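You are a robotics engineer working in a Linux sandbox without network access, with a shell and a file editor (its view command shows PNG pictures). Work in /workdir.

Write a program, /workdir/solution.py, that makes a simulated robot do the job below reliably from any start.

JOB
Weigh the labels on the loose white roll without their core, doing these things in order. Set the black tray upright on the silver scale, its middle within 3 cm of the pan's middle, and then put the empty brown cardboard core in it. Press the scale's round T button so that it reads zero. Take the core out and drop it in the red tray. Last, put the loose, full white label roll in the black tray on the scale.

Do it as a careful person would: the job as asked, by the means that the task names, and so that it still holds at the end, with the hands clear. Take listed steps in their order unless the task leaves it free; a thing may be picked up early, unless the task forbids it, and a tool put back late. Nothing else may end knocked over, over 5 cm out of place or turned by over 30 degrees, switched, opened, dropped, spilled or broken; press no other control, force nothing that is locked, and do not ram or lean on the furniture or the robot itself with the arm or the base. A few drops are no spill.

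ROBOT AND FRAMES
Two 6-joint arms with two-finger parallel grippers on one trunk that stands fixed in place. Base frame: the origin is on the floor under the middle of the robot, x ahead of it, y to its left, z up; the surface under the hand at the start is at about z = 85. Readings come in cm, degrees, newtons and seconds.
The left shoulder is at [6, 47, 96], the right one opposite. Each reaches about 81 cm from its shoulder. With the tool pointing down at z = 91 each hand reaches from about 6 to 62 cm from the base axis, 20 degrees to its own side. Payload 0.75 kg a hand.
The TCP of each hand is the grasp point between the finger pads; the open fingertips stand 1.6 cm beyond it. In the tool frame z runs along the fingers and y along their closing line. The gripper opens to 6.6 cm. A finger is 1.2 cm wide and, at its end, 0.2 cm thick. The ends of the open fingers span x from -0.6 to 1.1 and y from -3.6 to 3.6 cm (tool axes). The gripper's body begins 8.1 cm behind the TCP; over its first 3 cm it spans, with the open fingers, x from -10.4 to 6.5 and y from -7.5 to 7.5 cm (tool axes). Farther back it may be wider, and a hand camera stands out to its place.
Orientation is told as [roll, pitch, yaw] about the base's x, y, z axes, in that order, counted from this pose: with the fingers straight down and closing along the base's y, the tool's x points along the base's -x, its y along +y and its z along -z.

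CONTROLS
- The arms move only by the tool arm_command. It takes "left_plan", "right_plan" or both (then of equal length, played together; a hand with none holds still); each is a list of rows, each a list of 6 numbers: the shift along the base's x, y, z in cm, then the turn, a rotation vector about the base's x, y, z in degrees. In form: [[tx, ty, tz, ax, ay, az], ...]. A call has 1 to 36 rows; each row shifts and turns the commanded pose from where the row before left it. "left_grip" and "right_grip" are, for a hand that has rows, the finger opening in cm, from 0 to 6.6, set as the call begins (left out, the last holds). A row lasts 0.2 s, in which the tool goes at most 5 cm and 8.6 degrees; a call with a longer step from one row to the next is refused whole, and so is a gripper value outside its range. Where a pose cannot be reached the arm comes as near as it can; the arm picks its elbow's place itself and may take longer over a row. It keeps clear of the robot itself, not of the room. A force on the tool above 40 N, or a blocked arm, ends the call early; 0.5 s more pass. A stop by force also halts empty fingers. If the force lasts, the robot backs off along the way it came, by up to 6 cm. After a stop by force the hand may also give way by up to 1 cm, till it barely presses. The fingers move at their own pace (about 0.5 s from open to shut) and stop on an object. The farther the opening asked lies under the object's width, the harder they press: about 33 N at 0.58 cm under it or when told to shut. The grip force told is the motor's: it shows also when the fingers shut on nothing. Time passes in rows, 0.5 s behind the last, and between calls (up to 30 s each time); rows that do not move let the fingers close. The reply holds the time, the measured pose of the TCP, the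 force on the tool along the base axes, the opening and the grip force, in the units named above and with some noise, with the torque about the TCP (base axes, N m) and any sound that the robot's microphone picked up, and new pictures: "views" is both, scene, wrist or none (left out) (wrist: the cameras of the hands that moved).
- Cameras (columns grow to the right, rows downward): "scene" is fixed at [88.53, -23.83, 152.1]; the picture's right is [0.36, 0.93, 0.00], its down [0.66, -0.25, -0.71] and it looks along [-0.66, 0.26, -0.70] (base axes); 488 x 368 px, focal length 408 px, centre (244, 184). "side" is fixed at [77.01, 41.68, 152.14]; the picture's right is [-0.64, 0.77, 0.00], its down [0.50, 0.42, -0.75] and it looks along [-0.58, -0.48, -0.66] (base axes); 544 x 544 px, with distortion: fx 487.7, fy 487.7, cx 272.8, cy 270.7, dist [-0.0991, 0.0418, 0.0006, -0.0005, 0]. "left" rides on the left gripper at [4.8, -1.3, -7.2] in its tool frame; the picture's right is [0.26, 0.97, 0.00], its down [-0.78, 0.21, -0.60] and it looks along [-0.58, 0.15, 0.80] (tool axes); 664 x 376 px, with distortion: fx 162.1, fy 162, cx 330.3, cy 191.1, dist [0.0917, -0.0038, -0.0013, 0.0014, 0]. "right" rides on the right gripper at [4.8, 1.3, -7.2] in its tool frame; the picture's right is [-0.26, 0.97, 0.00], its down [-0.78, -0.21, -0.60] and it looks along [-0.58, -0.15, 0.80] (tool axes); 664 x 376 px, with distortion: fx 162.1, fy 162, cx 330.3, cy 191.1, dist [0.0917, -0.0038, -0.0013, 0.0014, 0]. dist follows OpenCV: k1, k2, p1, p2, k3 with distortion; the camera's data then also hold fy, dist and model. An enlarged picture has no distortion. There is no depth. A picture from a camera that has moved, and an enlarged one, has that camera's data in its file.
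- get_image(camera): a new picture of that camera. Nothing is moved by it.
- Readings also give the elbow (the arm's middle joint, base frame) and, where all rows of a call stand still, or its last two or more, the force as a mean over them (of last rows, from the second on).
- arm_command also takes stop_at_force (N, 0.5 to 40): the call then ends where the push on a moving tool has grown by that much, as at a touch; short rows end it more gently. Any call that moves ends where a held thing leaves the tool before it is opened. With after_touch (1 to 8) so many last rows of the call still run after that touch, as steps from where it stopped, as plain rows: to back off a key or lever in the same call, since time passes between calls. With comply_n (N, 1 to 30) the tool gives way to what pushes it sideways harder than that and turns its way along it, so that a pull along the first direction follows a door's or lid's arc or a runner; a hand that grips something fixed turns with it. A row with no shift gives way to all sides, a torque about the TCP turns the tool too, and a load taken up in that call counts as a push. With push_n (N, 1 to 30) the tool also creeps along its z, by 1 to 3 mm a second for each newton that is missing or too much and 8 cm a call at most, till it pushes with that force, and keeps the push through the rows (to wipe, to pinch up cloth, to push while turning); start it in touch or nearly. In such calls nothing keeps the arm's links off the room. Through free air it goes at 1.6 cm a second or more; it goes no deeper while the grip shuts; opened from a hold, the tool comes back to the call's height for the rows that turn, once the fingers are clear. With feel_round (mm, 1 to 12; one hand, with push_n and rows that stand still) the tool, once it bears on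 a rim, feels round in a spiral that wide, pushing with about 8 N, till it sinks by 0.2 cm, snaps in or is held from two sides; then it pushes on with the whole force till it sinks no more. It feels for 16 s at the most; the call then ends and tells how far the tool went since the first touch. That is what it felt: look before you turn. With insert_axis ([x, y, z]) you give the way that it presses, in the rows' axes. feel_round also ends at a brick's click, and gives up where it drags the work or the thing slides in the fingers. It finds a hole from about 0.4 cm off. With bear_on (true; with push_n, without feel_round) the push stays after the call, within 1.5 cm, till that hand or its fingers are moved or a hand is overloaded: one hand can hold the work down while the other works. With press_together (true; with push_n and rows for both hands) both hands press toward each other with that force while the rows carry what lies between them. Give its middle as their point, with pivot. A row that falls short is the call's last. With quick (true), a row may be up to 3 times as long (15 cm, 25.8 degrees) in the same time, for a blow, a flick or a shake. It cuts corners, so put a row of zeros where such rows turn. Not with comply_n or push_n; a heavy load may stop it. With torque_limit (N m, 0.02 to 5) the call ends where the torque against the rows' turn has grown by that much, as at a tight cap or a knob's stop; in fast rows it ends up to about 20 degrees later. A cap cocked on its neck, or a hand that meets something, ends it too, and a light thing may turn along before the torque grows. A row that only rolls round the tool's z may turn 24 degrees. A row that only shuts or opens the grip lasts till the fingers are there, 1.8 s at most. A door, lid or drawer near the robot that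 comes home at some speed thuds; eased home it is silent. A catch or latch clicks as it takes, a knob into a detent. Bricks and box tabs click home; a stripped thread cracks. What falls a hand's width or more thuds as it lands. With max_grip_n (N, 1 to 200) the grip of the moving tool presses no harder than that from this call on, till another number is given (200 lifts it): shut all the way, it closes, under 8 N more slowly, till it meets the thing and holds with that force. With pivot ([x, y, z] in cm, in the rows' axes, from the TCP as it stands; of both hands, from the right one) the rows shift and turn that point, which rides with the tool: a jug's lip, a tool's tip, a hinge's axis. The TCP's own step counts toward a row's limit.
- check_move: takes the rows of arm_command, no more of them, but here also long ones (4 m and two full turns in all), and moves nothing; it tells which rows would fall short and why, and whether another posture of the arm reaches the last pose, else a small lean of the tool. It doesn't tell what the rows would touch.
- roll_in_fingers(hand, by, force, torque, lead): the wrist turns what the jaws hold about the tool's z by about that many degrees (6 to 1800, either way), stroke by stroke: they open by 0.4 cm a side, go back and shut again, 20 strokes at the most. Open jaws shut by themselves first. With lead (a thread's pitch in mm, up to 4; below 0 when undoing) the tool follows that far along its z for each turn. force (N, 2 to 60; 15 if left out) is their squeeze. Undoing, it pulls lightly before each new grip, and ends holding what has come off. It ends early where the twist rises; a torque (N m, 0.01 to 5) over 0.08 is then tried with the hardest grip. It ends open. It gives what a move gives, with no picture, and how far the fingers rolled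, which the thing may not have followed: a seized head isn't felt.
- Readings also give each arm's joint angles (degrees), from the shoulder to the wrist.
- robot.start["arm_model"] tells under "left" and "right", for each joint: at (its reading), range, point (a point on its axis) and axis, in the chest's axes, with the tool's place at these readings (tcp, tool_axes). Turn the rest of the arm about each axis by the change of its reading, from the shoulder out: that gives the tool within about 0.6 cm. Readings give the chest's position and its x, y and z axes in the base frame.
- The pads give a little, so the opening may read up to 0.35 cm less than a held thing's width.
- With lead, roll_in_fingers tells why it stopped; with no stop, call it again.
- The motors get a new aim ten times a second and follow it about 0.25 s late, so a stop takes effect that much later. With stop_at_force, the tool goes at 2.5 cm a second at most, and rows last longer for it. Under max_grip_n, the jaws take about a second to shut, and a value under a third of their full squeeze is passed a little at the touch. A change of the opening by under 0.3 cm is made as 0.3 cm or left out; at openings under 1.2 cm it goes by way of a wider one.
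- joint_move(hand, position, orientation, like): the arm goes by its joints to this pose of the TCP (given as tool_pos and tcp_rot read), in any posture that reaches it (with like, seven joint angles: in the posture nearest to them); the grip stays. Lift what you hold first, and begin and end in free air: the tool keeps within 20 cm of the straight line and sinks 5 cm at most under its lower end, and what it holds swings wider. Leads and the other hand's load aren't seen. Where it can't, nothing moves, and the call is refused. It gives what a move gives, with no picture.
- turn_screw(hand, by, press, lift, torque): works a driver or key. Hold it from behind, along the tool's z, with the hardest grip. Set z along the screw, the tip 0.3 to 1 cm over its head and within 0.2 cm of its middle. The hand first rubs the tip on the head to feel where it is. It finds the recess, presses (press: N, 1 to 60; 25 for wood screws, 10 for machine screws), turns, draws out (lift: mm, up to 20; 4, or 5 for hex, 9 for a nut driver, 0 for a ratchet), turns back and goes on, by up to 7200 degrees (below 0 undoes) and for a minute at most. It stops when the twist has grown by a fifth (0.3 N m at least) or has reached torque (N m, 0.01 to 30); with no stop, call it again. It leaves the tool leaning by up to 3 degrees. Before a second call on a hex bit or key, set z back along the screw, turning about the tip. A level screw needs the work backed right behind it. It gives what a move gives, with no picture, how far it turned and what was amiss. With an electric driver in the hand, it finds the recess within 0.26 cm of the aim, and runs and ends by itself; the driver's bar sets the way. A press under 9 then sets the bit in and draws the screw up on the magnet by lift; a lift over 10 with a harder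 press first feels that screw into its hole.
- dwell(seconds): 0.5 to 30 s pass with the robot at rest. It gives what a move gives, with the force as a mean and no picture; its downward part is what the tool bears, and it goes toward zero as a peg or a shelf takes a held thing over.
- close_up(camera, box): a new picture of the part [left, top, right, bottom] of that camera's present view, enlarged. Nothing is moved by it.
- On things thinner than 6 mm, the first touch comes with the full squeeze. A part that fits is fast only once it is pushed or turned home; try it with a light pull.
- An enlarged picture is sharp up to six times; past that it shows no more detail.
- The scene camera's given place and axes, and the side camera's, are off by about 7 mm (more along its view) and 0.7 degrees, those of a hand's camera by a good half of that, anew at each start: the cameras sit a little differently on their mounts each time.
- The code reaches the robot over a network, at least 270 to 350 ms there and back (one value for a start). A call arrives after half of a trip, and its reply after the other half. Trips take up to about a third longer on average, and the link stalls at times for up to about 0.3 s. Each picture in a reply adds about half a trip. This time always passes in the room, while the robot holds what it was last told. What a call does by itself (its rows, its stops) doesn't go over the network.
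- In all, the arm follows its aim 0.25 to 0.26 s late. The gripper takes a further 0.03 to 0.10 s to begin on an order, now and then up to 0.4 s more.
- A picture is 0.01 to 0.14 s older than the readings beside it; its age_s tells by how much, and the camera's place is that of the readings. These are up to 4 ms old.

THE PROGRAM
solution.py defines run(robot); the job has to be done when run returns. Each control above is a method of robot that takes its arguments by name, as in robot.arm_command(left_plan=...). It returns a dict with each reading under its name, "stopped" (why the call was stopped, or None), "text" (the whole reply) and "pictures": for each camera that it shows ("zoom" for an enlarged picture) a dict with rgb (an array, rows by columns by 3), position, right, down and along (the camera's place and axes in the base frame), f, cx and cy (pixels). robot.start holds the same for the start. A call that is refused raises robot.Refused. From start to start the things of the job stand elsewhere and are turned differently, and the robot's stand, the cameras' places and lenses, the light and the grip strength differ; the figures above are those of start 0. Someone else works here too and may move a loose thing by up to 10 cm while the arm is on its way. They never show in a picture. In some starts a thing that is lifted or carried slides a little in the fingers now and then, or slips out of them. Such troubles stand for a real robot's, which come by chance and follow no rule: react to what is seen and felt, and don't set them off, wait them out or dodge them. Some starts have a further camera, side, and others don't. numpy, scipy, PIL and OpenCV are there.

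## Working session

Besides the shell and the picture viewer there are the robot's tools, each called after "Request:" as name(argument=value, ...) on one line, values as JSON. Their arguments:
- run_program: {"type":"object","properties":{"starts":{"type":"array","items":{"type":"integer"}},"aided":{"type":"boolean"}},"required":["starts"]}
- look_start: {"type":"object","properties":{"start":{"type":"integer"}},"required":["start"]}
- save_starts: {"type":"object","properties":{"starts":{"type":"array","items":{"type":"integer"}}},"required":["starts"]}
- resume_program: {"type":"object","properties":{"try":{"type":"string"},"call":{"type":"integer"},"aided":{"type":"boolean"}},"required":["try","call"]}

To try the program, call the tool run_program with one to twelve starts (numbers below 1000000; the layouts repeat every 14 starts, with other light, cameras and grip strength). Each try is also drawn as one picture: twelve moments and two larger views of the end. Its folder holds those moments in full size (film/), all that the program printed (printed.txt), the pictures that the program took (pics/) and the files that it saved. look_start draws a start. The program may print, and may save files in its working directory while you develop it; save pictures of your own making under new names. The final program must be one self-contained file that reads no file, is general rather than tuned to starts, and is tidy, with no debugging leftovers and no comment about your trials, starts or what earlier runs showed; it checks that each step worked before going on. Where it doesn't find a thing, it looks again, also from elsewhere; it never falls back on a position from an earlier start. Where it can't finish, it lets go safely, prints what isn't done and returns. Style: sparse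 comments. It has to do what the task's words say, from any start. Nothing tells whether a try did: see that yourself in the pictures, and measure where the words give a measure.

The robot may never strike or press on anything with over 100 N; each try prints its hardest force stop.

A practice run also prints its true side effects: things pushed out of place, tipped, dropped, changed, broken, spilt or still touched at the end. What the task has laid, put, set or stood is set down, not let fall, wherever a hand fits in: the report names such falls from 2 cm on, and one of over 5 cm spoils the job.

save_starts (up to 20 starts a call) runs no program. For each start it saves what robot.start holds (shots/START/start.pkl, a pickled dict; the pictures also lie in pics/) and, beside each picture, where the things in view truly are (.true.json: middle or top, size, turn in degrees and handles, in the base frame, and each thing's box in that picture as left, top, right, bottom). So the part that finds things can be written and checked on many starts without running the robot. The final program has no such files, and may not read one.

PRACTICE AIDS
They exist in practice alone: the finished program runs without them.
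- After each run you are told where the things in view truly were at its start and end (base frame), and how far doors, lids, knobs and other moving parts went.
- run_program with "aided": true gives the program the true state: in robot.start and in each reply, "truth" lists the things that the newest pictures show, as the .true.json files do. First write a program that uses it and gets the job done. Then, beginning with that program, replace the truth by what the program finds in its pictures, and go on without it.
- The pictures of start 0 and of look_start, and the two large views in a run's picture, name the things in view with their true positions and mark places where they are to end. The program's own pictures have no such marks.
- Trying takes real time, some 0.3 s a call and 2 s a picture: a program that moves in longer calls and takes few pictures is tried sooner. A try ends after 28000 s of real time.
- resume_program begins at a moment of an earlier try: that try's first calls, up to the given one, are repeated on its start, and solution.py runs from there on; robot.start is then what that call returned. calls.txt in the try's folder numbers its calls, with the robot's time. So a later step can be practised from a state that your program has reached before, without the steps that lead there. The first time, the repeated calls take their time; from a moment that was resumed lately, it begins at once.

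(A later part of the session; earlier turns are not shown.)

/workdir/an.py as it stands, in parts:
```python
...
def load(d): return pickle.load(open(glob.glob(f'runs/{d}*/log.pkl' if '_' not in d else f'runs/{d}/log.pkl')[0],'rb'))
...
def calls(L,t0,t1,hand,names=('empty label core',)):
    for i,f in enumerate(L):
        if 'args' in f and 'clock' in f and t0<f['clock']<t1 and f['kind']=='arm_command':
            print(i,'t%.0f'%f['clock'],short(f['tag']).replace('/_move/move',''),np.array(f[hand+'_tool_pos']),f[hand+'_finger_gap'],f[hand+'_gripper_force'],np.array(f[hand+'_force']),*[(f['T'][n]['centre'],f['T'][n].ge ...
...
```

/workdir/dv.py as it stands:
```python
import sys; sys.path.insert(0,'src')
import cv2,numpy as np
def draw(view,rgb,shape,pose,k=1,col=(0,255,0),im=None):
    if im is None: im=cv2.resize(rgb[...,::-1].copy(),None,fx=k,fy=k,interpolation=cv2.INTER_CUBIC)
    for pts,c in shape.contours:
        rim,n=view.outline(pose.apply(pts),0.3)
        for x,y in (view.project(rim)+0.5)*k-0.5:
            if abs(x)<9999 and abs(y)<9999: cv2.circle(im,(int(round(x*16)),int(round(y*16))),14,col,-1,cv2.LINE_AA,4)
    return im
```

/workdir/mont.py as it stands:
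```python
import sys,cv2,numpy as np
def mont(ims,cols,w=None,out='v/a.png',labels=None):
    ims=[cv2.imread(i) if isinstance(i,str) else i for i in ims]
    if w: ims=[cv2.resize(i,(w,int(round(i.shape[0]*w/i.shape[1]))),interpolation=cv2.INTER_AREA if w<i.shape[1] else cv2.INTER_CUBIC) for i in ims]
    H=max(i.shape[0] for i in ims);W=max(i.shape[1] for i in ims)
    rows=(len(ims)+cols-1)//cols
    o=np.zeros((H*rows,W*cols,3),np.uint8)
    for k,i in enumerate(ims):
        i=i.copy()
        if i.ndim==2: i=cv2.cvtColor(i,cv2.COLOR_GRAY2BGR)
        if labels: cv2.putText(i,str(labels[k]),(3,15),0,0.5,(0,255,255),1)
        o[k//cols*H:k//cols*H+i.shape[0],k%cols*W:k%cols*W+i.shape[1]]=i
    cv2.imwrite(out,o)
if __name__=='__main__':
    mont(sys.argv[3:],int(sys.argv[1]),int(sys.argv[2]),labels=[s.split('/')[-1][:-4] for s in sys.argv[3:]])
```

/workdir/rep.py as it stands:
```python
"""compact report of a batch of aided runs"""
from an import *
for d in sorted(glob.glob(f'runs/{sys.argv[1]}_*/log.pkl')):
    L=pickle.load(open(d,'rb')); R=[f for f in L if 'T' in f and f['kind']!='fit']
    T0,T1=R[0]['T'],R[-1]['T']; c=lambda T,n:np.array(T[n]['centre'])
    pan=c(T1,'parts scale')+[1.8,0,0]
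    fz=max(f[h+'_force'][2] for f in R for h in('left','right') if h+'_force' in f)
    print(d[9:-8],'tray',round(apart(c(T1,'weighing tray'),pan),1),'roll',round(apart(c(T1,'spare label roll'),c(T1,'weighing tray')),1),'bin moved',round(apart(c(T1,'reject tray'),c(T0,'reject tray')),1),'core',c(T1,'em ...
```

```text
Next: set the black tray on the scale
  plan black tray left az -26 lean 21 twist -4 tilt 0 off [0. 0. 0.] t 7.2
Next: put the core in the black tray
  plan core right az 45 lean 28 twist 5 tilt 0 off [-1.35 -1.07 -0.18] t 62.7
Next: zero the scale
Next: drop the core in the red tray
  plan core left az -30 lean 42 twist -20 tilt 0 off [-0.84 -2.4  -0.27] t 151.6
Next: put the label roll in the black tray
  plan label roll left az -60 lean 28 twist 10 tilt 0 off [-0.61 -0.53 -0.05] t 198.5
Done: the scale shows the weight of the labels without their core.
cpu 21 clock 244 calls 161

start 30: the program ran to its end; ended at 230 s after 163 calls; force stops 0; side effects: none; picture: runs/017_start30/film.png
truly, at the start (base frame, cm): weighing tray middle [36.6, 25.6, 86.1], turned -135.0 degrees; parts scale pan top [49.8, 0.0, 86.8], turned -90.0 degrees; empty label core middle [42.8, -18.1, 86.3], turned -63.0 degrees; parts scale tare button middle [39.4, -5.5, 86.9], slid to -0.0 (shut 0.0, open 0.2); reject tray middle [29.0, -14.0, 86.1], turned -90.0 degrees; spare label roll middle [31.9, 3.2, 86.3], turned -54.0 degrees; 1000 microfarad 16 volt radial capacitor middle [29.0, -11.4, 86.0], turned 0.0 degrees; 1000 microfarad 16 volt radial capacitor middle [29.0, -14.0, 86.0], turned 8.0 degrees; 1000 microfarad 16 volt radial capacitor middle [29.0, -16.6, 86.0], turned 16.0 degrees; tester cover middle [51.4, -17.8, 92.0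], turned to -0.0 degrees (shut 0.0, open 100.0); parts scale middle [48.0, 0.0, 85.9], turned -90.0 degrees; printer switch middle [53.3, 16.7, 91.3], slid to 0.0 (shut 0.0, open 1.4); tester start key middle [50.8, -26.5, 90.2], slid to -0.0 (shut 0.0, open 0.2); print key middle [53.1, 23.5, 90.7], slid to -0.0 (shut 0.0, open 0.2); tester switch middle [50.5, -31.3, 90.8], slid to 0.0 (shut 0.0, open 1.4); tester dial middle [56.8, -27.5, 90.9], turned to 0.0 degrees (shut 0.0, open 120.0)
truly, at the end (base frame, cm): weighing tray middle [50.3, 0.1, 87.9], turned -150.0 degrees; parts scale pan top [49.8, 0.0, 86.8], turned -90.0 degrees; empty label core middle [31.2, -17.7, 87.2], turned -103.0 degrees; parts scale tare button middle [39.4, -5.5, 86.9], slid to -0.0 (shut 0.0, open 0.2); reject tray middle [29.0, -14.0, 86.1], turned -90.0 degrees; spare label roll middle [50.6, 0.3, 88.5], turned -57.0 degrees; 1000 microfarad 16 volt radial capacitor middle [28.9, -16.5, 86.0], turned 17.0 degrees; 1000 microfarad 16 volt radial capacitor middle [29.0, -14.0, 86.0], turned 8.0 degrees; 1000 microfarad 16 volt radial capacitor middle [29.0, -11.4, 86.0], turned 0.0 degrees; tester switch middle [50.5, -31.3, 90.8], slid to 0.0 (shut 0.0, open 1.4); tester start key middle [50.8, -26.5, 90.2], slid to -0.0 (shut 0.0, open 0.2); tester cover middle [51.4, -17.8, 92.0], turned to -0.0 degrees (shut 0.0, open 100.0); print key middle [53.1, 23.5, 90.7], slid to -0.0 (shut 0.0, open 0.2); tester dial middle [56.8, -27.5, 90.9], turned to 0.0 degrees (shut 0.0, open 120.0); printer switch middle [53.3, 16.7, 91.3], slid to 0.0 (shut 0.0, open 1.4); capacitor tester middle [56.0, -24.0, 90.0], turned -90.0 degrees
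truly, parts that move: parts scale tare button slides from 0 (shut) to 2 (open) mm: -0 at the start, -0 to 2 on the way, -0 at the end; tester cover turns from 0 (shut) to 100 (open) degrees: -0 at the start, -0 to -0 on the way, -0 at the end; printer switch slides from 0 (shut) to 14 (open) mm: 0 at the start, 0 to 0 on the way, 0 at the end; tester start key slides from 0 (shut) to 2 (open) mm: -0 at the start, -0 to -0 on the way, -0 at the end; print key slides from 0 (shut) to 2 (open) mm: -0 at the start, -0 to -0 on the way, -0 at the end; tester switch slides from 0 (shut) to 14 (open) mm: 0 at the start, 0 to 0 on the way, 0 at the end; tester dial turns from 0 (shut) to 120 (open) degrees: 0 at the start, 0 to 0 on the way, 0 at the end; printer lid turns from 0 (shut) to 100 (open) degrees: -0 at the start, -0 to -0 on the way, -0 at the end
Next: set the black tray on the scale
  plan black tray left az -45 lean 21 twist -15 tilt 0 off [0. 0. 0.] t 6.8
Next: put the core in the black tray
  plan core right az 45 lean 28 twist -5 tilt 0 off [ 0.83 -0.67 -0.06] t 68.6
Next: zero the scale
Next: drop the core in the red tray
  plan core right az 60 lean 28 twist -20 tilt 0 off [ 1.07 -0.53 -0.14] t 141.2
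Next: put the label roll in the black tray
  plan label roll left az -45 lean 28 twist -5 tilt 0 off [ 1.38 -0.35  0.01] t 183.3
Done: the scale shows the weight of the labels without their core.
cpu 18 clock 225 calls 163

start 31: the program ran to its end; ended at 217 s after 142 calls; force stops 0; side effects: none; picture: runs/017_start31/film.png
truly, at the start (base frame, cm): weighing tray middle [36.9, 29.4, 86.1], turned 36.0 degrees; parts scale pan top [49.8, 0.0, 86.8], turned -90.0 degrees; empty label core middle [40.7, -23.8, 86.3], turned 131.0 degrees; parts scale tare button middle [39.4, -5.5, 86.9], slid to -0.0 (shut 0.0, open 0.2); reject tray middle [29.0, -14.0, 86.1], turned -90.0 degrees; spare label roll middle [25.8, 4.0, 86.3], turned 100.0 degrees; 1000 microfarad 16 volt radial capacitor middle [29.0, -14.0, 86.0], turned 8.0 degrees; 1000 microfarad 16 volt radial capacitor middle [29.0, -11.4, 86.0], turned 0.0 degrees; 1000 microfarad 16 volt radial capacitor middle [29.0, -16.6, 86.0], turned 16.0 degrees; tester cover middle [51.4, -17.8, 92.0], turned to -0.0 degrees (shut 0.0, open 100.0); printer switch middle [53.3, 16.7, 91.3], slid to 0.0 (shut 0.0, open 1.4); print key middle [53.1, 23.5, 90.7], slid to -0.0 (shut 0.0, open 0.2); tester start key middle [50.8, -26.5, 90.2], slid to -0.0 (shut 0.0, open 0.2); parts scale middle [48.0, 0.0, 85.9], turned -90.0 degrees; tester switch middle [50.5, -31.3, 90.8], slid to 0.0 (shut 0.0, open 1.4); label printer middle [56.1, 20.0, 87.7], turned -90.0 degrees
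truly, at the end (base frame, cm): weighing tray middle [49.6, 1.1, 87.9], turned 43.0 degrees; parts scale pan top [49.8, 0.0, 86.8], turned -90.0 degrees; empty label core middle [26.9, -10.3, 86.7], turned 123.0 degrees; parts scale tare button middle [39.4, -5.5, 86.9], slid to -0.0 (shut 0.0, open 0.2); reject tray middle [29.0, -14.0, 86.1], turned -90.0 degrees; spare label roll middle [49.5, 0.9, 88.5], turned 95.0 degrees; 1000 microfarad 16 volt radial capacitor middle [29.0, -16.6, 86.1], turned 16.0 degrees; 1000 microfarad 16 volt radial capacitor middle [29.0, -14.0, 86.1], turned 8.0 degrees; 1000 microfarad 16 volt radial capacitor middle [29.2, -11.6, 86.0], turned 1.0 degrees; tester switch middle [50.5, -31.3, 90.8], slid to 0.0 (shut 0.0, open 1.4); tester start key middle [50.8, -26.5, 90.2], slid to -0.0 (shut 0.0, open 0.2); print key middle [53.1, 23.5, 90.7], slid to -0.0 (shut 0.0, open 0.2); tester cover middle [51.4, -17.8, 92.0], turned to -0.0 degrees (shut 0.0, open 100.0); printer switch middle [53.3, 16.7, 91.3], slid to 0.0 (shut 0.0, open 1.4); tester dial middle [56.8, -27.5, 90.9], turned to 0.0 degrees (shut 0.0, open 120.0); capacitor tester middle [56.0, -24.0, 90.0], turned -90.0 degrees
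truly, parts that move: parts scale tare button slides from 0 (shut) to 2 (open) mm: -0 at the start, -0 to 2 on the way, -0 at the end; tester cover turns from 0 (shut) to 100 (open) degrees: -0 at the start, -0 to -0 on the way, -0 at the end; printer switch slides from 0 (shut) to 14 (open) mm: 0 at the start, 0 to 0 on the way, 0 at the end; print key slides from 0 (shut) to 2 (open) mm: -0 at the start, -0 to -0 on the way, -0 at the end; tester start key slides from 0 (shut) to 2 (open) mm: -0 at the start, -0 to -0 on the way, -0 at the end; tester switch slides from 0 (shut) to 14 (open) mm: 0 at the start, 0 to 0 on the way, 0 at the end; printer lid turns from 0 (shut) to 100 (open) degrees: -0 at the start, -0 to -0 on the way, -0 at the end; tester dial turns from 0 (shut) to 120 (open) degrees: 0 at the start, 0 to 0 on the way, 0 at the end
Next: set the black tray on the scale
  plan black tray left az -54 lean 28 twist 4 tilt 0 off [0. 0. 0.] t 6.8
Next: put the core in the black tray
  plan core right az 30 lean 28 twist 10 tilt 0 off [-1.07  0.19  0.01] t 58.5
Next: zero the scale
Next: drop the core in the red tray
  plan core left az -45 lean 28 twist -5 tilt 0 off [-0.55 -0.6  -0.26] t 130.6
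Next: put the label roll in the black tray
  plan label roll left az -45 lean 28 twist -5 tilt 0 off [-0.65 -0.12  0.05] t 172.1
Done: the scale shows the weight of the labels without their core.
cpu 12 clock 214 calls 142

start 32: the program ran to its end; ended at 218 s after 146 calls; force stops 0; side effects: none; picture: runs/017_start32/film.png
truly, at the start (base frame, cm): weighing tray middle [33.5, 20.1, 86.1], turned -69.0 degrees; parts scale pan top [49.8, 0.0, 86.8], turned -90.0 degrees; empty label core middle [29.0, -5.2, 86.3], turned -39.0 degrees; parts scale tare button middle [39.4, -5.5, 86.9], slid to -0.0 (shut 0.0, open 0.2); reject tray middle [29.0, -14.0, 86.1], turned -90.0 degrees; spare label roll middle [32.2, 9.3, 86.3], turned 7.0 degrees; 1000 microfarad 16 volt radial capacitor middle [29.0, -16.6, 86.0], turned 16.0 degrees; 1000 microfarad 16 volt radial capacitor middle [29.0, -14.0, 86.0], turned 8.0 degrees; 1000 microfarad 16 volt radial capacitor middle [29.0, -11.4, 86.0], turned 0.0 degrees; tester cover middle [51.4, -17.8, 92.0], turned to -0.0 degrees (shut 0.0, open 100.0); tester start key middle [50.8, -26.5, 90.2], slid to -0.0 (shut 0.0, open 0.2); tester switch middle [50.5, -31.3, 90.8], slid to 0.0 (shut 0.0, open 1.4); parts scale middle [48.0, 0.0, 85.9], turned -90.0 degrees; printer switch middle [53.3, 16.7, 91.3], slid to 0.0 (shut 0.0, open 1.4); tester dial middle [56.8, -27.5, 90.9], turned to 0.0 degrees (shut 0.0, open 120.0); capacitor tester middle [56.0, -24.0, 90.0], turned -90.0 degrees
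truly, at the end (base frame, cm): weighing tray middle [49.7, 0.2, 87.9], turned -110.0 degrees; parts scale pan top [49.8, 0.0, 86.8], turned -90.0 degrees; empty label core middle [26.9, -10.2, 87.2], turned -30.0 degrees; parts scale tare button middle [39.4, -5.5, 86.9], slid to -0.0 (shut 0.0, open 0.2); reject tray middle [29.0, -13.9, 86.1], turned -90.0 degrees; spare label roll middle [49.3, 0.1, 88.5], turned 12.0 degrees; 1000 microfarad 16 volt radial capacitor middle [29.0, -16.5, 86.1], turned 16.0 degrees; 1000 microfarad 16 volt radial capacitor middle [29.0, -13.9, 86.1], turned 8.0 degrees; 1000 microfarad 16 volt radial capacitor middle [28.9, -11.3, 86.0], turned 1.0 degrees; tester switch middle [50.5, -31.3, 90.8], slid to 0.0 (shut 0.0, open 1.4); tester start key middle [50.8, -26.5, 90.2], slid to -0.0 (shut 0.0, open 0.2); print key middle [53.1, 23.5, 90.7], slid to -0.0 (shut 0.0, open 0.2); tester cover middle [51.4, -17.8, 92.0], turned to -0.0 degrees (shut 0.0, open 100.0); printer switch middle [53.3, 16.7, 91.3], slid to 0.0 (shut 0.0, open 1.4); capacitor tester middle [56.0, -24.0, 90.0], turned -90.0 degrees; label printer middle [56.1, 20.0, 87.7], turned -90.0 degrees
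truly, parts that move: parts scale tare button slides from 0 (shut) to 2 (open) mm: -0 at the start, -0 to 2 on the way, -0 at the end; tester cover turns from 0 (shut) to 100 (open) degrees: -0 at the start, -0 to -0 on the way, -0 at the end; tester start key slides from 0 (shut) to 2 (open) mm: -0 at the start, -0 to -0 on the way, -0 at the end; tester switch slides from 0 (shut) to 14 (open) mm: 0 at the start, 0 to 0 on the way, 0 at the end; printer switch slides from 0 (shut) to 14 (open) mm: 0 at the start, 0 to 0 on the way, 0 at the end; tester dial turns from 0 (shut) to 120 (open) degrees: 0 at the start, 0 to 0 on the way, 0 at the end; print key slides from 0 (shut) to 2 (open) mm: -0 at the start, -0 to -0 on the way, -0 at the end; printer lid turns from 0 (shut) to 100 (open) degrees: -0 at the start, -0 to -0 on the way, -0 at the end
Next: set the black tray on the scale
  plan black tray left az 21 lean 21 twist -41 tilt 0 off [0. 0. 0.] t 14.1
Next: put the core in the black tray
  plan core left az -60 lean 28 twist 10 tilt 0 off [ 0.01  0.66 -0.17] t 64.2
Next: zero the scale
Next: drop the core in the red tray
  plan core left az -45 lean 28 twist -5 tilt 0 off [ 0.23  0.3  -0.21] t 134.9
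Next: put the label roll in the black tray
  plan label roll left az -45 lean 28 twist 5 tilt 0 off [ 0.55  0.25 -0.09] t 176.9
Done: the scale shows the weight of the labels without their core.
cpu 13 clock 217 calls 146

start 33: the program ran to its end; ended at 244 s after 166 calls; force stops 0; side effects: none; picture: runs/017_start33/film.png
truly, at the start (base frame, cm): weighing tray middle [34.4, 19.8, 86.1], turned -136.0 degrees; parts scale pan top [49.8, 0.0, 86.8], turned -90.0 degrees; empty label core middle [31.4, -25.5, 86.3], turned -26.0 degrees; parts scale tare button middle [39.4, -5.5, 86.9], slid to -0.0 (shut 0.0, open 0.2); reject tray middle [29.0, -14.0, 86.1], turned -90.0 degrees; spare label roll middle [23.3, 2.0, 86.3], turned 105.0 degrees; 1000 microfarad 16 volt radial capacitor middle [29.0, -16.6, 86.0], turned 16.0 degrees; 1000 microfarad 16 volt radial capacitor middle [29.0, -14.0, 86.0], turned 8.0 degrees; 1000 microfarad 16 volt radial capacitor middle [29.0, -11.4, 86.0], turned 0.0 degrees; tester cover middle [51.4, -17.8, 92.0], turned to -0.0 degrees (shut 0.0, open 100.0); tester start key middle [50.8, -26.5, 90.2], slid to -0.0 (shut 0.0, open 0.2); tester switch middle [50.5, -31.3, 90.8], slid to 0.0 (shut 0.0, open 1.4); parts scale middle [48.0, 0.0, 85.9], turned -90.0 degrees; tester dial middle [56.8, -27.5, 90.9], turned to 0.0 degrees (shut 0.0, open 120.0); capacitor tester middle [56.0, -24.0, 90.0], turned -90.0 degrees; printer switch middle [53.3, 16.7, 91.3], slid to 0.0 (shut 0.0, open 1.4)
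truly, at the end (base frame, cm): weighing tray middle [49.5, 0.4, 87.9], turned -140.0 degrees; parts scale pan top [49.8, 0.0, 86.8], turned -90.0 degrees; empty label core middle [26.9, -10.6, 87.2], turned -38.0 degrees; parts scale tare button middle [39.4, -5.5, 86.9], slid to -0.0 (shut 0.0, open 0.2); reject tray middle [29.0, -14.0, 86.1], turned -90.0 degrees; spare label roll middle [49.5, 0.5, 88.5], turned 116.0 degrees; 1000 microfarad 16 volt radial capacitor middle [29.0, -16.6, 86.0], turned 16.0 degrees; 1000 microfarad 16 volt radial capacitor middle [29.0, -14.0, 86.0], turned 8.0 degrees; 1000 microfarad 16 volt radial capacitor middle [29.0, -11.4, 86.0], turned 0.0 degrees; tester switch middle [50.5, -31.3, 90.8], slid to 0.0 (shut 0.0, open 1.4); tester start key middle [50.8, -26.5, 90.2], slid to -0.0 (shut 0.0, open 0.2); print key middle [53.1, 23.5, 90.7], slid to -0.0 (shut 0.0, open 0.2); tester cover middle [51.4, -17.8, 92.0], turned to -0.0 degrees (shut 0.0, open 100.0); tester dial middle [56.8, -27.5, 90.9], turned to 0.0 degrees (shut 0.0, open 120.0); printer switch middle [53.3, 16.7, 91.3], slid to 0.0 (shut 0.0, open 1.4); capacitor tester middle [56.0, -24.0, 90.0], turned -90.0 degrees
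truly, parts that move: parts scale tare button slides from 0 (shut) to 2 (open) mm: -0 at the start, -0 to 2 on the way, -0 at the end; tester cover turns from 0 (shut) to 100 (open) degrees: -0 at the start, -0 to -0 on the way, -0 at the end; tester start key slides from 0 (shut) to 2 (open) mm: -0 at the start, -0 to -0 on the way, -0 at the end; tester switch slides from 0 (shut) to 14 (open) mm: 0 at the start, 0 to 0 on the way, 0 at the end; tester dial turns from 0 (shut) to 120 (open) degrees: 0 at the start, 0 to 0 on the way, 0 at the end; printer switch slides from 0 (shut) to 14 (open) mm: 0 at the start, 0 to 0 on the way, 0 at the end; print key slides from 0 (shut) to 2 (open) mm: -0 at the start, -0 to -0 on the way, -0 at the end; printer lid turns from 0 (shut) to 100 (open) degrees: -0 at the start, -0 to -0 on the way, -0 at the end
Next: set the black tray on the scale
  plan black tray left az -45 lean 28 twist -5 tilt 0 off [0. 0. 0.] t 6.8
Next: put the core in the black tray
  plan core right az 45 lean 28 twist -5 tilt 0 off [ 0.22  0.42 -0.02] t 70.4
Next: zero the scale
Next: drop the core in the red tray
  plan core left az -45 lean 28 twist 5 tilt 0 off [ 0.26  0.7  -0.07] t 145.7
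Next: put the label roll in the black tray
  plan label roll left az -60 lean 28 twist 10 tilt 0 off [ 0.69 -0.    0.1 ] t 196.9
Done: the scale shows the weight of the labels without their core.
cpu 17 clock 242 calls 166

start 34: the program ran to its end; ended at 231 s after 154 calls; force stops 1, the hardest at 40 N; side effects: none; picture: runs/017_start34/film.png
truly, at the start (base frame, cm): weighing tray middle [40.2, 25.4, 86.1], turned -34.0 degrees; parts scale pan top [54.8, -5.0, 86.8], turned -90.0 degrees; empty label core middle [41.6, -30.4, 86.3], turned -34.0 degrees; parts scale tare button middle [44.4, -10.5, 86.9], slid to -0.0 (shut 0.0, open 0.2); reject tray middle [34.0, -19.0, 86.1], turned -90.0 degrees; spare label roll middle [34.3, 5.6, 86.3], turned -70.0 degrees; 1000 microfarad 16 volt radial capacitor middle [34.0, -21.6, 86.0], turned 16.0 degrees; 1000 microfarad 16 volt radial capacitor middle [34.0, -19.0, 86.0], turned 8.0 degrees; 1000 microfarad 16 volt radial capacitor middle [34.0, -16.4, 86.0], turned 0.0 degrees; tester cover middle [56.4, -22.8, 92.0], turned to -0.0 degrees (shut 0.0, open 100.0); tester start key middle [55.8, -31.5, 90.2], slid to -0.0 (shut 0.0, open 0.2); tester switch middle [55.5, -36.3, 90.8], slid to 0.0 (shut 0.0, open 1.4); parts scale middle [53.0, -5.0, 85.9], turned -90.0 degrees; tester dial middle [61.8, -32.5, 90.9], turned to 0.0 degrees (shut 0.0, open 120.0); capacitor tester middle [61.0, -29.0, 90.0], turned -90.0 degrees; printer switch middle [58.3, 11.7, 91.3], slid to 0.0 (shut 0.0, open 1.4)
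truly, at the end (base frame, cm): weighing tray middle [53.9, -5.1, 87.9], turned -110.0 degrees; parts scale pan top [54.8, -5.0, 86.8], turned -90.0 degrees; empty label core middle [35.9, -22.6, 86.7], turned -4.0 degrees; parts scale tare button middle [44.4, -10.5, 86.9], slid to -0.0 (shut 0.0, open 0.2); reject tray middle [34.1, -19.3, 86.1], turned -90.0 degrees; spare label roll middle [53.9, -5.2, 88.5], turned -94.0 degrees; 1000 microfarad 16 volt radial capacitor middle [33.7, -20.7, 86.1], turned 17.0 degrees; 1000 microfarad 16 volt radial capacitor middle [34.0, -19.0, 86.1], turned 8.0 degrees; 1000 microfarad 16 volt radial capacitor middle [34.1, -16.7, 86.1], turned 0.0 degrees; tester switch middle [55.5, -36.3, 90.8], slid to 0.0 (shut 0.0, open 1.4); tester start key middle [55.8, -31.5, 90.2], slid to -0.0 (shut 0.0, open 0.2); tester cover middle [56.4, -22.8, 92.0], turned to -0.0 degrees (shut 0.0, open 100.0); print key middle [58.1, 18.5, 90.7], slid to -0.0 (shut 0.0, open 0.2); tester dial middle [61.8, -32.5, 90.9], turned to 0.0 degrees (shut 0.0, open 120.0); capacitor tester middle [61.0, -29.0, 90.0], turned -90.0 degrees; lot card middle [57.0, 52.0, 85.0], turned -90.0 degrees
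truly, parts that move: parts scale tare button slides from 0 (shut) to 2 (open) mm: -0 at the start, -0 to 2 on the way, -0 at the end; tester cover turns from 0 (shut) to 100 (open) degrees: -0 at the start, -0 to -0 on the way, -0 at the end; tester start key slides from 0 (shut) to 2 (open) mm: -0 at the start, -0 to -0 on the way, -0 at the end; tester switch slides from 0 (shut) to 14 (open) mm: 0 at the start, 0 to 0 on the way, 0 at the end; tester dial turns from 0 (shut) to 120 (open) degrees: 0 at the start, 0 to 0 on the way, 0 at the end; printer switch slides from 0 (shut) to 14 (open) mm: 0 at the start, 0 to 0 on the way, 0 at the end; print key slides from 0 (shut) to 2 (open) mm: -0 at the start, -0 to -0 on the way, -0 at the end; printer lid turns from 0 (shut) to 100 (open) degrees: -0 at the start, -0 to -0 on the way, -0 at the end
Next: set the black tray on the scale
  plan black tray left az 57 lean 42 twist -77 tilt 0 off [0. 0. 0.] t 6.6
Trouble: stopped in row 1 (left hand): the force on the tool passed its limit at 40 N (the readings are from after the stop); the commanded pose is now the measured one
Next: put the core in the black tray
  plan core right az 15 lean 28 twist 5 tilt 0 off [-0.45 -1.4   0.15] t 61.8
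Next: zero the scale
Next: drop the core in the red tray
  plan core right az 15 lean 28 twist 25 tilt 0 off [ 0.04  0.09 -0.39] t 136.0
Next: put the label roll in the black tray
  plan label roll right az 45 lean 28 twist -25 tilt 0 off [ 0.3  -0.01 -0.04] t 181.1
Done: the scale shows the weight of the labels without their core.
cpu 19 clock 226 calls 154

start 35: the program ran to its end; ended at 225 s after 147 calls; force stops 0; side effects: none; picture: runs/017_start35/film.png
truly, at the start (base frame, cm): weighing tray middle [29.8, 22.4, 86.1], turned 11.0 degrees; parts scale pan top [49.8, 0.0, 86.8], turned -90.0 degrees; empty label core middle [42.0, -28.1, 86.3], turned 106.0 degrees; parts scale tare button middle [39.4, -5.5, 86.9], slid to -0.0 (shut 0.0, open 0.2); reject tray middle [29.0, -14.0, 86.1], turned -90.0 degrees; spare label roll middle [23.1, 12.5, 86.3], turned -176.0 degrees; 1000 microfarad 16 volt radial capacitor middle [29.0, -14.0, 86.0], turned 8.0 degrees; 1000 microfarad 16 volt radial capacitor middle [29.0, -11.4, 86.0], turned 0.0 degrees; 1000 microfarad 16 volt radial capacitor middle [29.0, -16.6, 86.0], turned 16.0 degrees; tester cover middle [51.4, -17.8, 92.0], turned to -0.0 degrees (shut 0.0, open 100.0); tester start key middle [50.8, -26.5, 90.2], slid to -0.0 (shut 0.0, open 0.2); parts scale middle [48.0, 0.0, 85.9], turned -90.0 degrees; tester switch middle [50.5, -31.3, 90.8], slid to 0.0 (shut 0.0, open 1.4); tester dial middle [56.8, -27.5, 90.9], turned to 0.0 degrees (shut 0.0, open 120.0); capacitor tester middle [56.0, -24.0, 90.0], turned -90.0 degrees; printer switch middle [53.3, 16.7, 91.3], slid to 0.0 (shut 0.0, open 1.4)
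truly, at the end (base frame, cm): weighing tray middle [49.5, 0.1, 87.9], turned 28.0 degrees; parts scale pan top [49.8, 0.0, 86.8], turned -90.0 degrees; empty label core middle [30.8, -17.5, 87.2], turned 113.0 degrees; parts scale tare button middle [39.4, -5.5, 86.9], slid to -0.0 (shut 0.0, open 0.2); reject tray middle [29.0, -14.0, 86.1], turned -90.0 degrees; spare label roll middle [49.7, 0.3, 88.5], turned -166.0 degrees; 1000 microfarad 16 volt radial capacitor middle [29.2, -16.6, 86.0], turned 16.0 degrees; 1000 microfarad 16 volt radial capacitor middle [29.0, -14.0, 86.1], turned 8.0 degrees; 1000 microfarad 16 volt radial capacitor middle [29.0, -11.4, 86.1], turned 0.0 degrees; tester switch middle [50.5, -31.3, 90.8], slid to 0.0 (shut 0.0, open 1.4); tester start key middle [50.8, -26.5, 90.2], slid to -0.0 (shut 0.0, open 0.2); print key middle [53.1, 23.5, 90.7], slid to -0.0 (shut 0.0, open 0.2); tester cover middle [51.4, -17.8, 92.0], turned to -0.0 degrees (shut 0.0, open 100.0); printer switch middle [53.3, 16.7, 91.3], slid to 0.0 (shut 0.0, open 1.4); tester dial middle [56.8, -27.5, 90.9], turned to 0.0 degrees (shut 0.0, open 120.0); capacitor tester middle [56.0, -24.0, 90.0], turned -90.0 degrees
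truly, parts that move: parts scale tare button slides from 0 (shut) to 2 (open) mm: -0 at the start, -0 to 2 on the way, -0 at the end; tester cover turns from 0 (shut) to 100 (open) degrees: -0 at the start, -0 to -0 on the way, -0 at the end; tester start key slides from 0 (shut) to 2 (open) mm: -0 at the start, -0 to -0 on the way, -0 at the end; tester switch slides from 0 (shut) to 14 (open) mm: 0 at the start, 0 to 0 on the way, 0 at the end; tester dial turns from 0 (shut) to 120 (open) degrees: 0 at the start, 0 to 0 on the way, 0 at the end; printer switch slides from 0 (shut) to 14 (open) mm: 0 at the start, 0 to 0 on the way, 0 at the end; print key slides from 0 (shut) to 2 (open) mm: -0 at the start, -0 to -0 on the way, -0 at the end; printer lid turns from 0 (shut) to 100 (open) degrees: -0 at the start, -0 to -0 on the way, -0 at the end
Next: set the black tray on the scale
  plan black tray left az -79 lean 21 twist 19 tilt 0 off [0. 0. 0.] t 6.9
Next: put the core in the black tray
  plan core right az 30 lean 28 twist -0 tilt 0 off [0.31 0.46 0.03] t 57.2
Next: zero the scale
Next: drop the core in the red tray
  plan core left az -60 lean 42 twist 10 tilt 0 off [ 1.17 -0.58 -0.76] t 133.4
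Next: put the label roll in the black tray
  plan label roll left az -60 lean 28 twist 10 tilt 0 off [ 0.75 -0.27 -0.03] t 177.0
Done: the scale shows the weight of the labels without their core.
cpu 16 clock 220 calls 147

start 36: the program ran to its end; ended at 304 s after 219 calls; force stops 0; side effects: none; picture: runs/017_start36/film.png
truly, at the start (base frame, cm): weighing tray middle [37.4, 28.6, 86.1], turned 37.0 degrees; parts scale pan top [49.8, 0.0, 86.8], turned -90.0 degrees; empty label core middle [39.0, -27.8, 86.3], turned -168.0 degrees; parts scale tare button middle [39.4, -5.5, 86.9], slid to -0.0 (shut 0.0, open 0.2); reject tray middle [29.0, -14.0, 86.1], turned -90.0 degrees; spare label roll middle [24.4, 10.8, 86.3], turned -149.0 degrees; 1000 microfarad 16 volt radial capacitor middle [29.0, -11.4, 86.0], turned 0.0 degrees; 1000 microfarad 16 volt radial capacitor middle [29.0, -14.0, 86.0], turned 8.0 degrees; 1000 microfarad 16 volt radial capacitor middle [29.0, -16.6, 86.0], turned 16.0 degrees; tester cover middle [51.4, -17.8, 92.0], turned to -0.0 degrees (shut 0.0, open 100.0); parts scale middle [48.0, 0.0, 85.9], turned -90.0 degrees; tester start key middle [50.8, -26.5, 90.2], slid to -0.0 (shut 0.0, open 0.2); printer switch middle [53.3, 16.7, 91.3], slid to 0.0 (shut 0.0, open 1.4); print key middle [53.1, 23.5, 90.7], slid to -0.0 (shut 0.0, open 0.2); tester switch middle [50.5, -31.3, 90.8], slid to 0.0 (shut 0.0, open 1.4); capacitor tester middle [56.0, -24.0, 90.0], turned -90.0 degrees
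truly, at the end (base frame, cm): weighing tray middle [49.5, -0.2, 87.9], turned 40.0 degrees; parts scale pan top [49.8, 0.0, 86.8], turned -90.0 degrees; empty label core middle [26.5, -17.8, 87.2], turned 169.0 degrees; parts scale tare button middle [39.4, -5.5, 86.9], slid to -0.0 (shut 0.0, open 0.2); reject tray middle [28.7, -14.0, 86.1], turned -91.0 degrees; spare label roll middle [50.7, 0.9, 88.5], turned 180.0 degrees; 1000 microfarad 16 volt radial capacitor middle [28.5, -17.0, 86.0], turned 15.0 degrees; 1000 microfarad 16 volt radial capacitor middle [28.7, -14.0, 86.1], turned 7.0 degrees; 1000 microfarad 16 volt radial capacitor middle [28.7, -11.4, 86.1], turned -1.0 degrees; tester switch middle [50.5, -31.3, 90.8], slid to 0.0 (shut 0.0, open 1.4); tester start key middle [50.8, -26.5, 90.2], slid to -0.0 (shut 0.0, open 0.2); tester cover middle [51.4, -17.8, 92.0], turned to -0.0 degrees (shut 0.0, open 100.0); print key middle [53.1, 23.5, 90.7], slid to -0.0 (shut 0.0, open 0.2); tester dial middle [56.8, -27.5, 90.9], turned to 0.0 degrees (shut 0.0, open 120.0); printer switch middle [53.3, 16.7, 91.3], slid to 0.0 (shut 0.0, open 1.4); capacitor tester middle [56.0, -24.0, 90.0], turned -90.0 degrees
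truly, parts that move: parts scale tare button slides from 0 (shut) to 2 (open) mm: -0 at the start, -0 to 2 on the way, -0 at the end; tester cover turns from 0 (shut) to 100 (open) degrees: -0 at the start, -0 to -0 on the way, -0 at the end; tester start key slides from 0 (shut) to 2 (open) mm: -0 at the start, -0 to -0 on the way, -0 at the end; printer switch slides from 0 (shut) to 14 (open) mm: 0 at the start, 0 to 0 on the way, 0 at the end; print key slides from 0 (shut) to 2 (open) mm: -0 at the start, -0 to -0 on the way, -0 at the end; tester switch slides from 0 (shut) to 14 (open) mm: 0 at the start, 0 to 0 on the way, 0 at the end; tester dial turns from 0 (shut) to 120 (open) degrees: 0 at the start, 0 to 0 on the way, 0 at the end; printer lid turns from 0 (shut) to 100 (open) degrees: -0 at the start, -0 to -0 on the way, -0 at the end
Next: set the black tray on the scale
  plan black tray left az -53 lean 28 twist 3 tilt 0 off [0. 0. 0.] t 7.0
Next: put the core in the black tray
  plan core right az 30 lean 28 twist 10 tilt 0 off [-0.85 -0.93 -0.19] t 64.0
Next: zero the scale
Next: drop the core in the red tray
  plan core left az -45 lean 35 twist -5 tilt 0 off [-0.47 -0.69 -0.18] t 148.4
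Next: put the label roll in the black tray
  plan label roll left az -45 lean 28 twist -5 tilt 0 off [-0.91 -0.5  -0.21] t 199.1
Trouble: stopped in row 2 (left hand): the held thing left the tool; the commanded pose is now the measured one
Next: put the label roll in the black tray
  plan label roll left az -15 lean 28 twist -25 tilt 0 off [-0.07 -0.63 -0.21] t 240.2
Done: the scale shows the weight of the labels without their core.
cpu 37 clock 294 calls 219

start 37: the program ran to its end; ended at 257 s after 193 calls; force stops 0; side effects: none; picture: runs/017_start37/film.png
truly, at the start (base frame, cm): weighing tray middle [38.0, 18.0, 86.1], turned -90.0 degrees; parts scale pan top [49.8, 0.0, 86.8], turned -90.0 degrees; empty label core middle [33.8, -23.8, 86.3], turned -58.0 degrees; parts scale tare button middle [39.4, -5.5, 86.9], slid to -0.0 (shut 0.0, open 0.2); reject tray middle [29.0, -14.0, 86.1], turned -90.0 degrees; spare label roll middle [29.9, 21.5, 86.3], turned -100.0 degrees; 1000 microfarad 16 volt radial capacitor middle [29.0, -11.4, 86.0], turned 0.0 degrees; 1000 microfarad 16 volt radial capacitor middle [29.0, -14.0, 86.0], turned 8.0 degrees; 1000 microfarad 16 volt radial capacitor middle [29.0, -16.6, 86.0], turned 16.0 degrees; parts scale middle [48.0, 0.0, 85.9], turned -90.0 degrees; printer switch middle [53.3, 16.7, 91.3], slid to 0.0 (shut 0.0, open 1.4); tester cover middle [51.4, -17.8, 92.0], turned to -0.0 degrees (shut 0.0, open 100.0); print key middle [53.1, 23.5, 90.7], slid to -0.0 (shut 0.0, open 0.2); tester start key middle [50.8, -26.5, 90.2], slid to -0.0 (shut 0.0, open 0.2); label printer middle [56.1, 20.0, 87.7], turned -90.0 degrees; printer lid middle [60.3, 20.0, 90.8], turned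 to -0.0 degrees (shut 0.0, open 100.0)
truly, at the end (base frame, cm): weighing tray middle [49.8, 0.6, 87.9], turned -120.0 degrees; parts scale pan top [49.8, 0.0, 86.8], turned -90.0 degrees; empty label core middle [31.2, -10.3, 87.2], turned -48.0 degrees; parts scale tare button middle [39.4, -5.5, 86.9], slid to -0.0 (shut 0.0, open 0.2); reject tray middle [29.0, -14.0, 86.1], turned -90.0 degrees; spare label roll middle [49.7, 0.7, 88.5], turned -96.0 degrees; 1000 microfarad 16 volt radial capacitor middle [29.0, -16.6, 86.0], turned 16.0 degrees; 1000 microfarad 16 volt radial capacitor middle [29.0, -14.0, 86.0], turned 8.0 degrees; 1000 microfarad 16 volt radial capacitor middle [29.0, -11.5, 86.1], turned 0.0 degrees; tester switch middle [50.5, -31.3, 90.8], slid to 0.0 (shut 0.0, open 1.4); tester start key middle [50.8, -26.5, 90.2], slid to -0.0 (shut 0.0, open 0.2); print key middle [53.1, 23.5, 90.7], slid to -0.0 (shut 0.0, open 0.2); tester cover middle [51.4, -17.8, 92.0], turned to -0.0 degrees (shut 0.0, open 100.0); printer switch middle [53.3, 16.7, 91.3], slid to 0.0 (shut 0.0, open 1.4); capacitor tester middle [56.0, -24.0, 90.0], turned -90.0 degrees; label printer middle [56.1, 20.0, 87.7], turned -90.0 degrees
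truly, parts that move: parts scale tare button slides from 0 (shut) to 2 (open) mm: -0 at the start, -0 to 2 on the way, -0 at the end; printer switch slides from 0 (shut) to 14 (open) mm: 0 at the start, 0 to 0 on the way, 0 at the end; tester cover turns from 0 (shut) to 100 (open) degrees: -0 at the start, -0 to -0 on the way, -0 at the end; print key slides from 0 (shut) to 2 (open) mm: -0 at the start, -0 to -0 on the way, -0 at the end; tester start key slides from 0 (shut) to 2 (open) mm: -0 at the start, -0 to -0 on the way, -0 at the end; printer lid turns from 0 (shut) to 100 (open) degrees: -0 at the start, -0 to -0 on the way, -0 at the end; tester switch slides from 0 (shut) to 14 (open) mm: 0 at the start, 0 to 0 on the way, 0 at the end; tester dial turns from 0 (shut) to 120 (open) degrees: 0 at the start, 0 to 0 on the way, 0 at the end
Next: set the black tray on the scale
  plan black tray left az -0 lean 28 twist -30 tilt 0 off [0. 0. 0.] t 6.9
Next: put the core in the black tray
  plan core right az 45 lean 28 twist 5 tilt 0 off [-0.61  1.61 -0.29] t 67.5
Next: zero the scale
Next: drop the core in the red tray
  plan core left az -45 lean 28 twist 5 tilt 0 off [ 0.11  0.4  -0.34] t 158.2
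Next: put the label roll in the black tray
  plan label roll left az -45 lean 28 twist 5 tilt 0 off [-0.14  1.13 -0.03] t 201.4
Done: the scale shows the weight of the labels without their core.
cpu 29 clock 253 calls 193

start 38: the program ran to its end; ended at 238 s after 171 calls; force stops 0; side effects: none; picture: runs/017_start38/film.png
truly, at the start (base frame, cm): weighing tray middle [33.6, 24.7, 86.1], turned 45.0 degrees; parts scale pan top [49.8, 5.0, 86.8], turned -90.0 degrees; empty label core middle [37.7, -12.0, 86.3], turned 8.0 degrees; parts scale tare button middle [39.4, -0.5, 86.9], slid to -0.0 (shut 0.0, open 0.2); reject tray middle [29.0, -9.0, 86.1], turned -90.0 degrees; spare label roll middle [31.5, 5.8, 86.3], turned 122.0 degrees; 1000 microfarad 16 volt radial capacitor middle [29.0, -11.6, 86.0], turned 16.0 degrees; 1000 microfarad 16 volt radial capacitor middle [29.0, -9.0, 86.0], turned 8.0 degrees; 1000 microfarad 16 volt radial capacitor middle [29.0, -6.4, 86.0], turned 0.0 degrees; printer switch middle [53.3, 21.7, 91.3], slid to 0.0 (shut 0.0, open 1.4); tester cover middle [51.4, -12.8, 92.0], turned to -0.0 degrees (shut 0.0, open 100.0); print key middle [53.1, 28.5, 90.7], slid to -0.0 (shut 0.0, open 0.2); tester start key middle [50.8, -21.5, 90.2], slid to -0.0 (shut 0.0, open 0.2); tester switch middle [50.5, -26.3, 90.8], slid to 0.0 (shut 0.0, open 1.4); label printer middle [56.1, 25.0, 87.7], turned -90.0 degrees; parts scale middle [48.0, 5.0, 85.9], turned -90.0 degrees
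truly, at the end (base frame, cm): weighing tray middle [49.3, 5.0, 87.9], turned 40.0 degrees; parts scale pan top [49.8, 5.0, 86.8], turned -90.0 degrees; empty label core middle [26.9, -12.2, 87.2], turned 30.0 degrees; parts scale tare button middle [39.4, -0.5, 86.9], slid to -0.0 (shut 0.0, open 0.2); reject tray middle [29.0, -9.0, 86.1], turned -90.0 degrees; spare label roll middle [48.9, 5.0, 88.5], turned 127.0 degrees; 1000 microfarad 16 volt radial capacitor middle [29.0, -11.6, 86.0], turned 16.0 degrees; 1000 microfarad 16 volt radial capacitor middle [29.0, -9.0, 86.0], turned 8.0 degrees; tester switch middle [50.5, -26.3, 90.8], slid to 0.0 (shut 0.0, open 1.4); print key middle [53.1, 28.5, 90.7], slid to -0.0 (shut 0.0, open 0.2); tester start key middle [50.8, -21.5, 90.2], slid to -0.0 (shut 0.0, open 0.2); 1000 microfarad 16 volt radial capacitor middle [29.0, -6.4, 86.0], turned 0.0 degrees; printer switch middle [53.3, 21.7, 91.3], slid to 0.0 (shut 0.0, open 1.4); tester cover middle [51.4, -12.8, 92.0], turned to -0.0 degrees (shut 0.0, open 100.0); tester dial middle [56.8, -22.5, 90.9], turned to 0.0 degrees (shut 0.0, open 120.0); label printer middle [56.1, 25.0, 87.7], turned -90.0 degrees
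truly, parts that move: parts scale tare button slides from 0 (shut) to 2 (open) mm: -0 at the start, -0 to 2 on the way, -0 at the end; printer switch slides from 0 (shut) to 14 (open) mm: 0 at the start, 0 to 0 on the way, 0 at the end; tester cover turns from 0 (shut) to 100 (open) degrees: -0 at the start, -0 to -0 on the way, -0 at the end; print key slides from 0 (shut) to 2 (open) mm: -0 at the start, -0 to -0 on the way, -0 at the end; tester start key slides from 0 (shut) to 2 (open) mm: -0 at the start, -0 to -0 on the way, -0 at the end; tester switch slides from 0 (shut) to 14 (open) mm: 0 at the start, 0 to 0 on the way, 0 at the end; printer lid turns from 0 (shut) to 100 (open) degrees: -0 at the start, -0 to -0 on the way, -0 at the end; tester dial turns from 0 (shut) to 120 (open) degrees: 0 at the start, 0 to 0 on the way, 0 at the end
Next: set the black tray on the scale
  plan black tray left az -45 lean 21 twist -5 tilt 0 off [0. 0. 0.] t 14.2
Next: put the core in the black tray
  plan core right az 30 lean 35 twist 10 tilt 0 off [-1.45 -0.1   0.  ] t 69.7
Next: zero the scale
Next: drop the core in the red tray
  plan core left az -45 lean 28 twist -5 tilt 0 off [-1.45  0.15  0.5 ] t 150.6
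Next: put the label roll in the black tray
  plan label roll left az -45 lean 21 twist 5 tilt 0 off [-0.85 -0.3   0.25] t 193.6
Done: the scale shows the weight of the labels without their core.
cpu 20 clock 236 calls 171
```

```bash
cd /workdir && python3 rep.py 017; python3 - <<'E'
from an import *
L=load('017_start34'); calls(L,25,62,'left',('weighing tray',))
E
ls runs/017_start34/film
```

```text
start26 tray 0.3 roll 0.4 bin moved 0.1 core [-1.9  3.2  1.1] fz 15.0
start27 tray 1.1 roll 0.2 bin moved 0.0 core [ 2.2 -3.8  0.6] fz 12.0
start29 tray 0.4 roll 0.3 bin moved 0.2 core [-2.1 -3.5  1.1] fz 10.7
start30 tray 0.5 roll 0.4 bin moved 0.0 core [ 2.2 -3.7  1.1] fz 11.7
start31 tray 1.1 roll 0.2 bin moved 0.0 core [-2.1  3.7  0.6] fz 13.5
start32 tray 0.2 roll 0.4 bin moved 0.1 core [-2.1  3.7  1.1] fz 11.0
start33 tray 0.5 roll 0.1 bin moved 0.0 core [-2.1  3.4  1.1] fz 10.7
start34 tray 0.9 roll 0.1 bin moved 0.3 core [ 1.8 -3.3  0.6] fz 20.1
start35 tray 0.3 roll 0.3 bin moved 0.0 core [ 1.8 -3.5  1.1] fz 11.0
start36 tray 0.4 roll 1.6 bin moved 0.3 core [-2.2 -3.8  1.1] fz 8.8
start37 tray 0.6 roll 0.1 bin moved 0.0 core [2.2 3.7 1.1] fz 10.3
start38 tray 0.5 roll 0.4 bin moved 0.0 core [-2.1 -3.2  1.1] fz 14.4
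39 t26 pick/H/view/picture [ 32.79  22.59 100.28] 3.0 0.1 [-6.7 14.1 -3.5] ([40.2, 25.4, 86.1], 0)
41 t28 pick/H/settle [34.58 25.41 93.65] 3.0 0.1 [ 0.6 -4.6  5.3] ([40.2, 25.4, 86.1], 0)
43 t29 pick/H/view/picture [34.56 25.48 93.54] 3.0 0.1 [ 1.4 -6.4  4.2] ([40.2, 25.4, 86.1], 0)
45 t31 pick/H/settle [35.01 26.13 90.68] 3.0 0.0 [ 1.4 -3.8  6. ] ([40.2, 25.4, 86.1], 0)
47 t32 pick/H/view/picture [35.03 26.2  90.63] 3.0 0.2 [-0.7 -2.8  6.4] ([40.2, 25.4, 86.1], 0)
51 t34 pick/H/view/picture [35.02 26.24 90.58] 3.0 0.1 [-0.1 -2.8  5.8] ([40.2, 25.4, 86.1], 0)
53 t36 pick/H/settle [36.15 27.44 87.62] 3.0 0.1 [ 0.8 -3.8  6.2] ([40.2, 25.4, 86.1], 0)
55 t36 pick/view/picture [36.2  27.49 87.53] 3.0 0.1 [ 0.4 -3.   6.4] ([40.2, 25.4, 86.1], 0)
57 t39 pick/grip [36.23 27.51 87.49] 0.2 28.1 [-1.4  0.2  5.9] ([40.4, 25.2, 86.1], 0)
58 t41 carry/settle [36.42 27.3  90.21] 0.2 28.4 [-1.3  2.1 -9.6] ([40.6, 24.9, 88.7], 1)
60 t48 carry [56.61 -1.14 90.74] 0.2 27.9 [-23.3  24.8  -3.6] ([54.5, -5.1, 89.4], 5)
62 t50 carry/settle [56.82 -1.39 91.68] 0.2 28.5 [ 3.9 -5.4  1.2] ([54.8, -5.4, 90.3], 4)
64 t51 withdraw/set_down [57.25 -1.56 89.52] 0.2 28.0 [ 13.  -16.   20.1] ([55.2, -5.6, 88.1], 3)
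66 t53 withdraw/set_down [56.93 -1.3  89.57] 0.2 28.3 [ 17.7 -19.    5.8] ([54.9, -5.3, 88.2], 3)
68 t55 withdraw/set_down/release/grip [56.9  -1.31 89.57] 2.2 0.2 [ 6.7 -9.   1. ] ([54.9, -5.4, 87.9], 0)
69 t57 withdraw/park [55.04 -0.4  89.79] 2.2 0.0 [ 22.8 -23.8  -2.7] ([53.8, -4.8, 87.9], 0)
71 t58 withdraw/park [51.43  1.52 97.95] 2.2 0.0 [ 18.3 -19.5   0.3] ([53.8, -4.8, 87.9], 0)
73 t62 withdraw/park [ 23.99  32.67 104.18] 2.2 0.0 [ 7.5 -8.6  5.7] ([53.8, -4.8, 87.9], 0)
00_0s.png
01_15s.png
02_31s.png
03_55s.png
04_74s.png
05_91s.png
06_108s.png
07_123s.png
08_152s.png
09_181s.png
10_212s.png
11_231s.png
```

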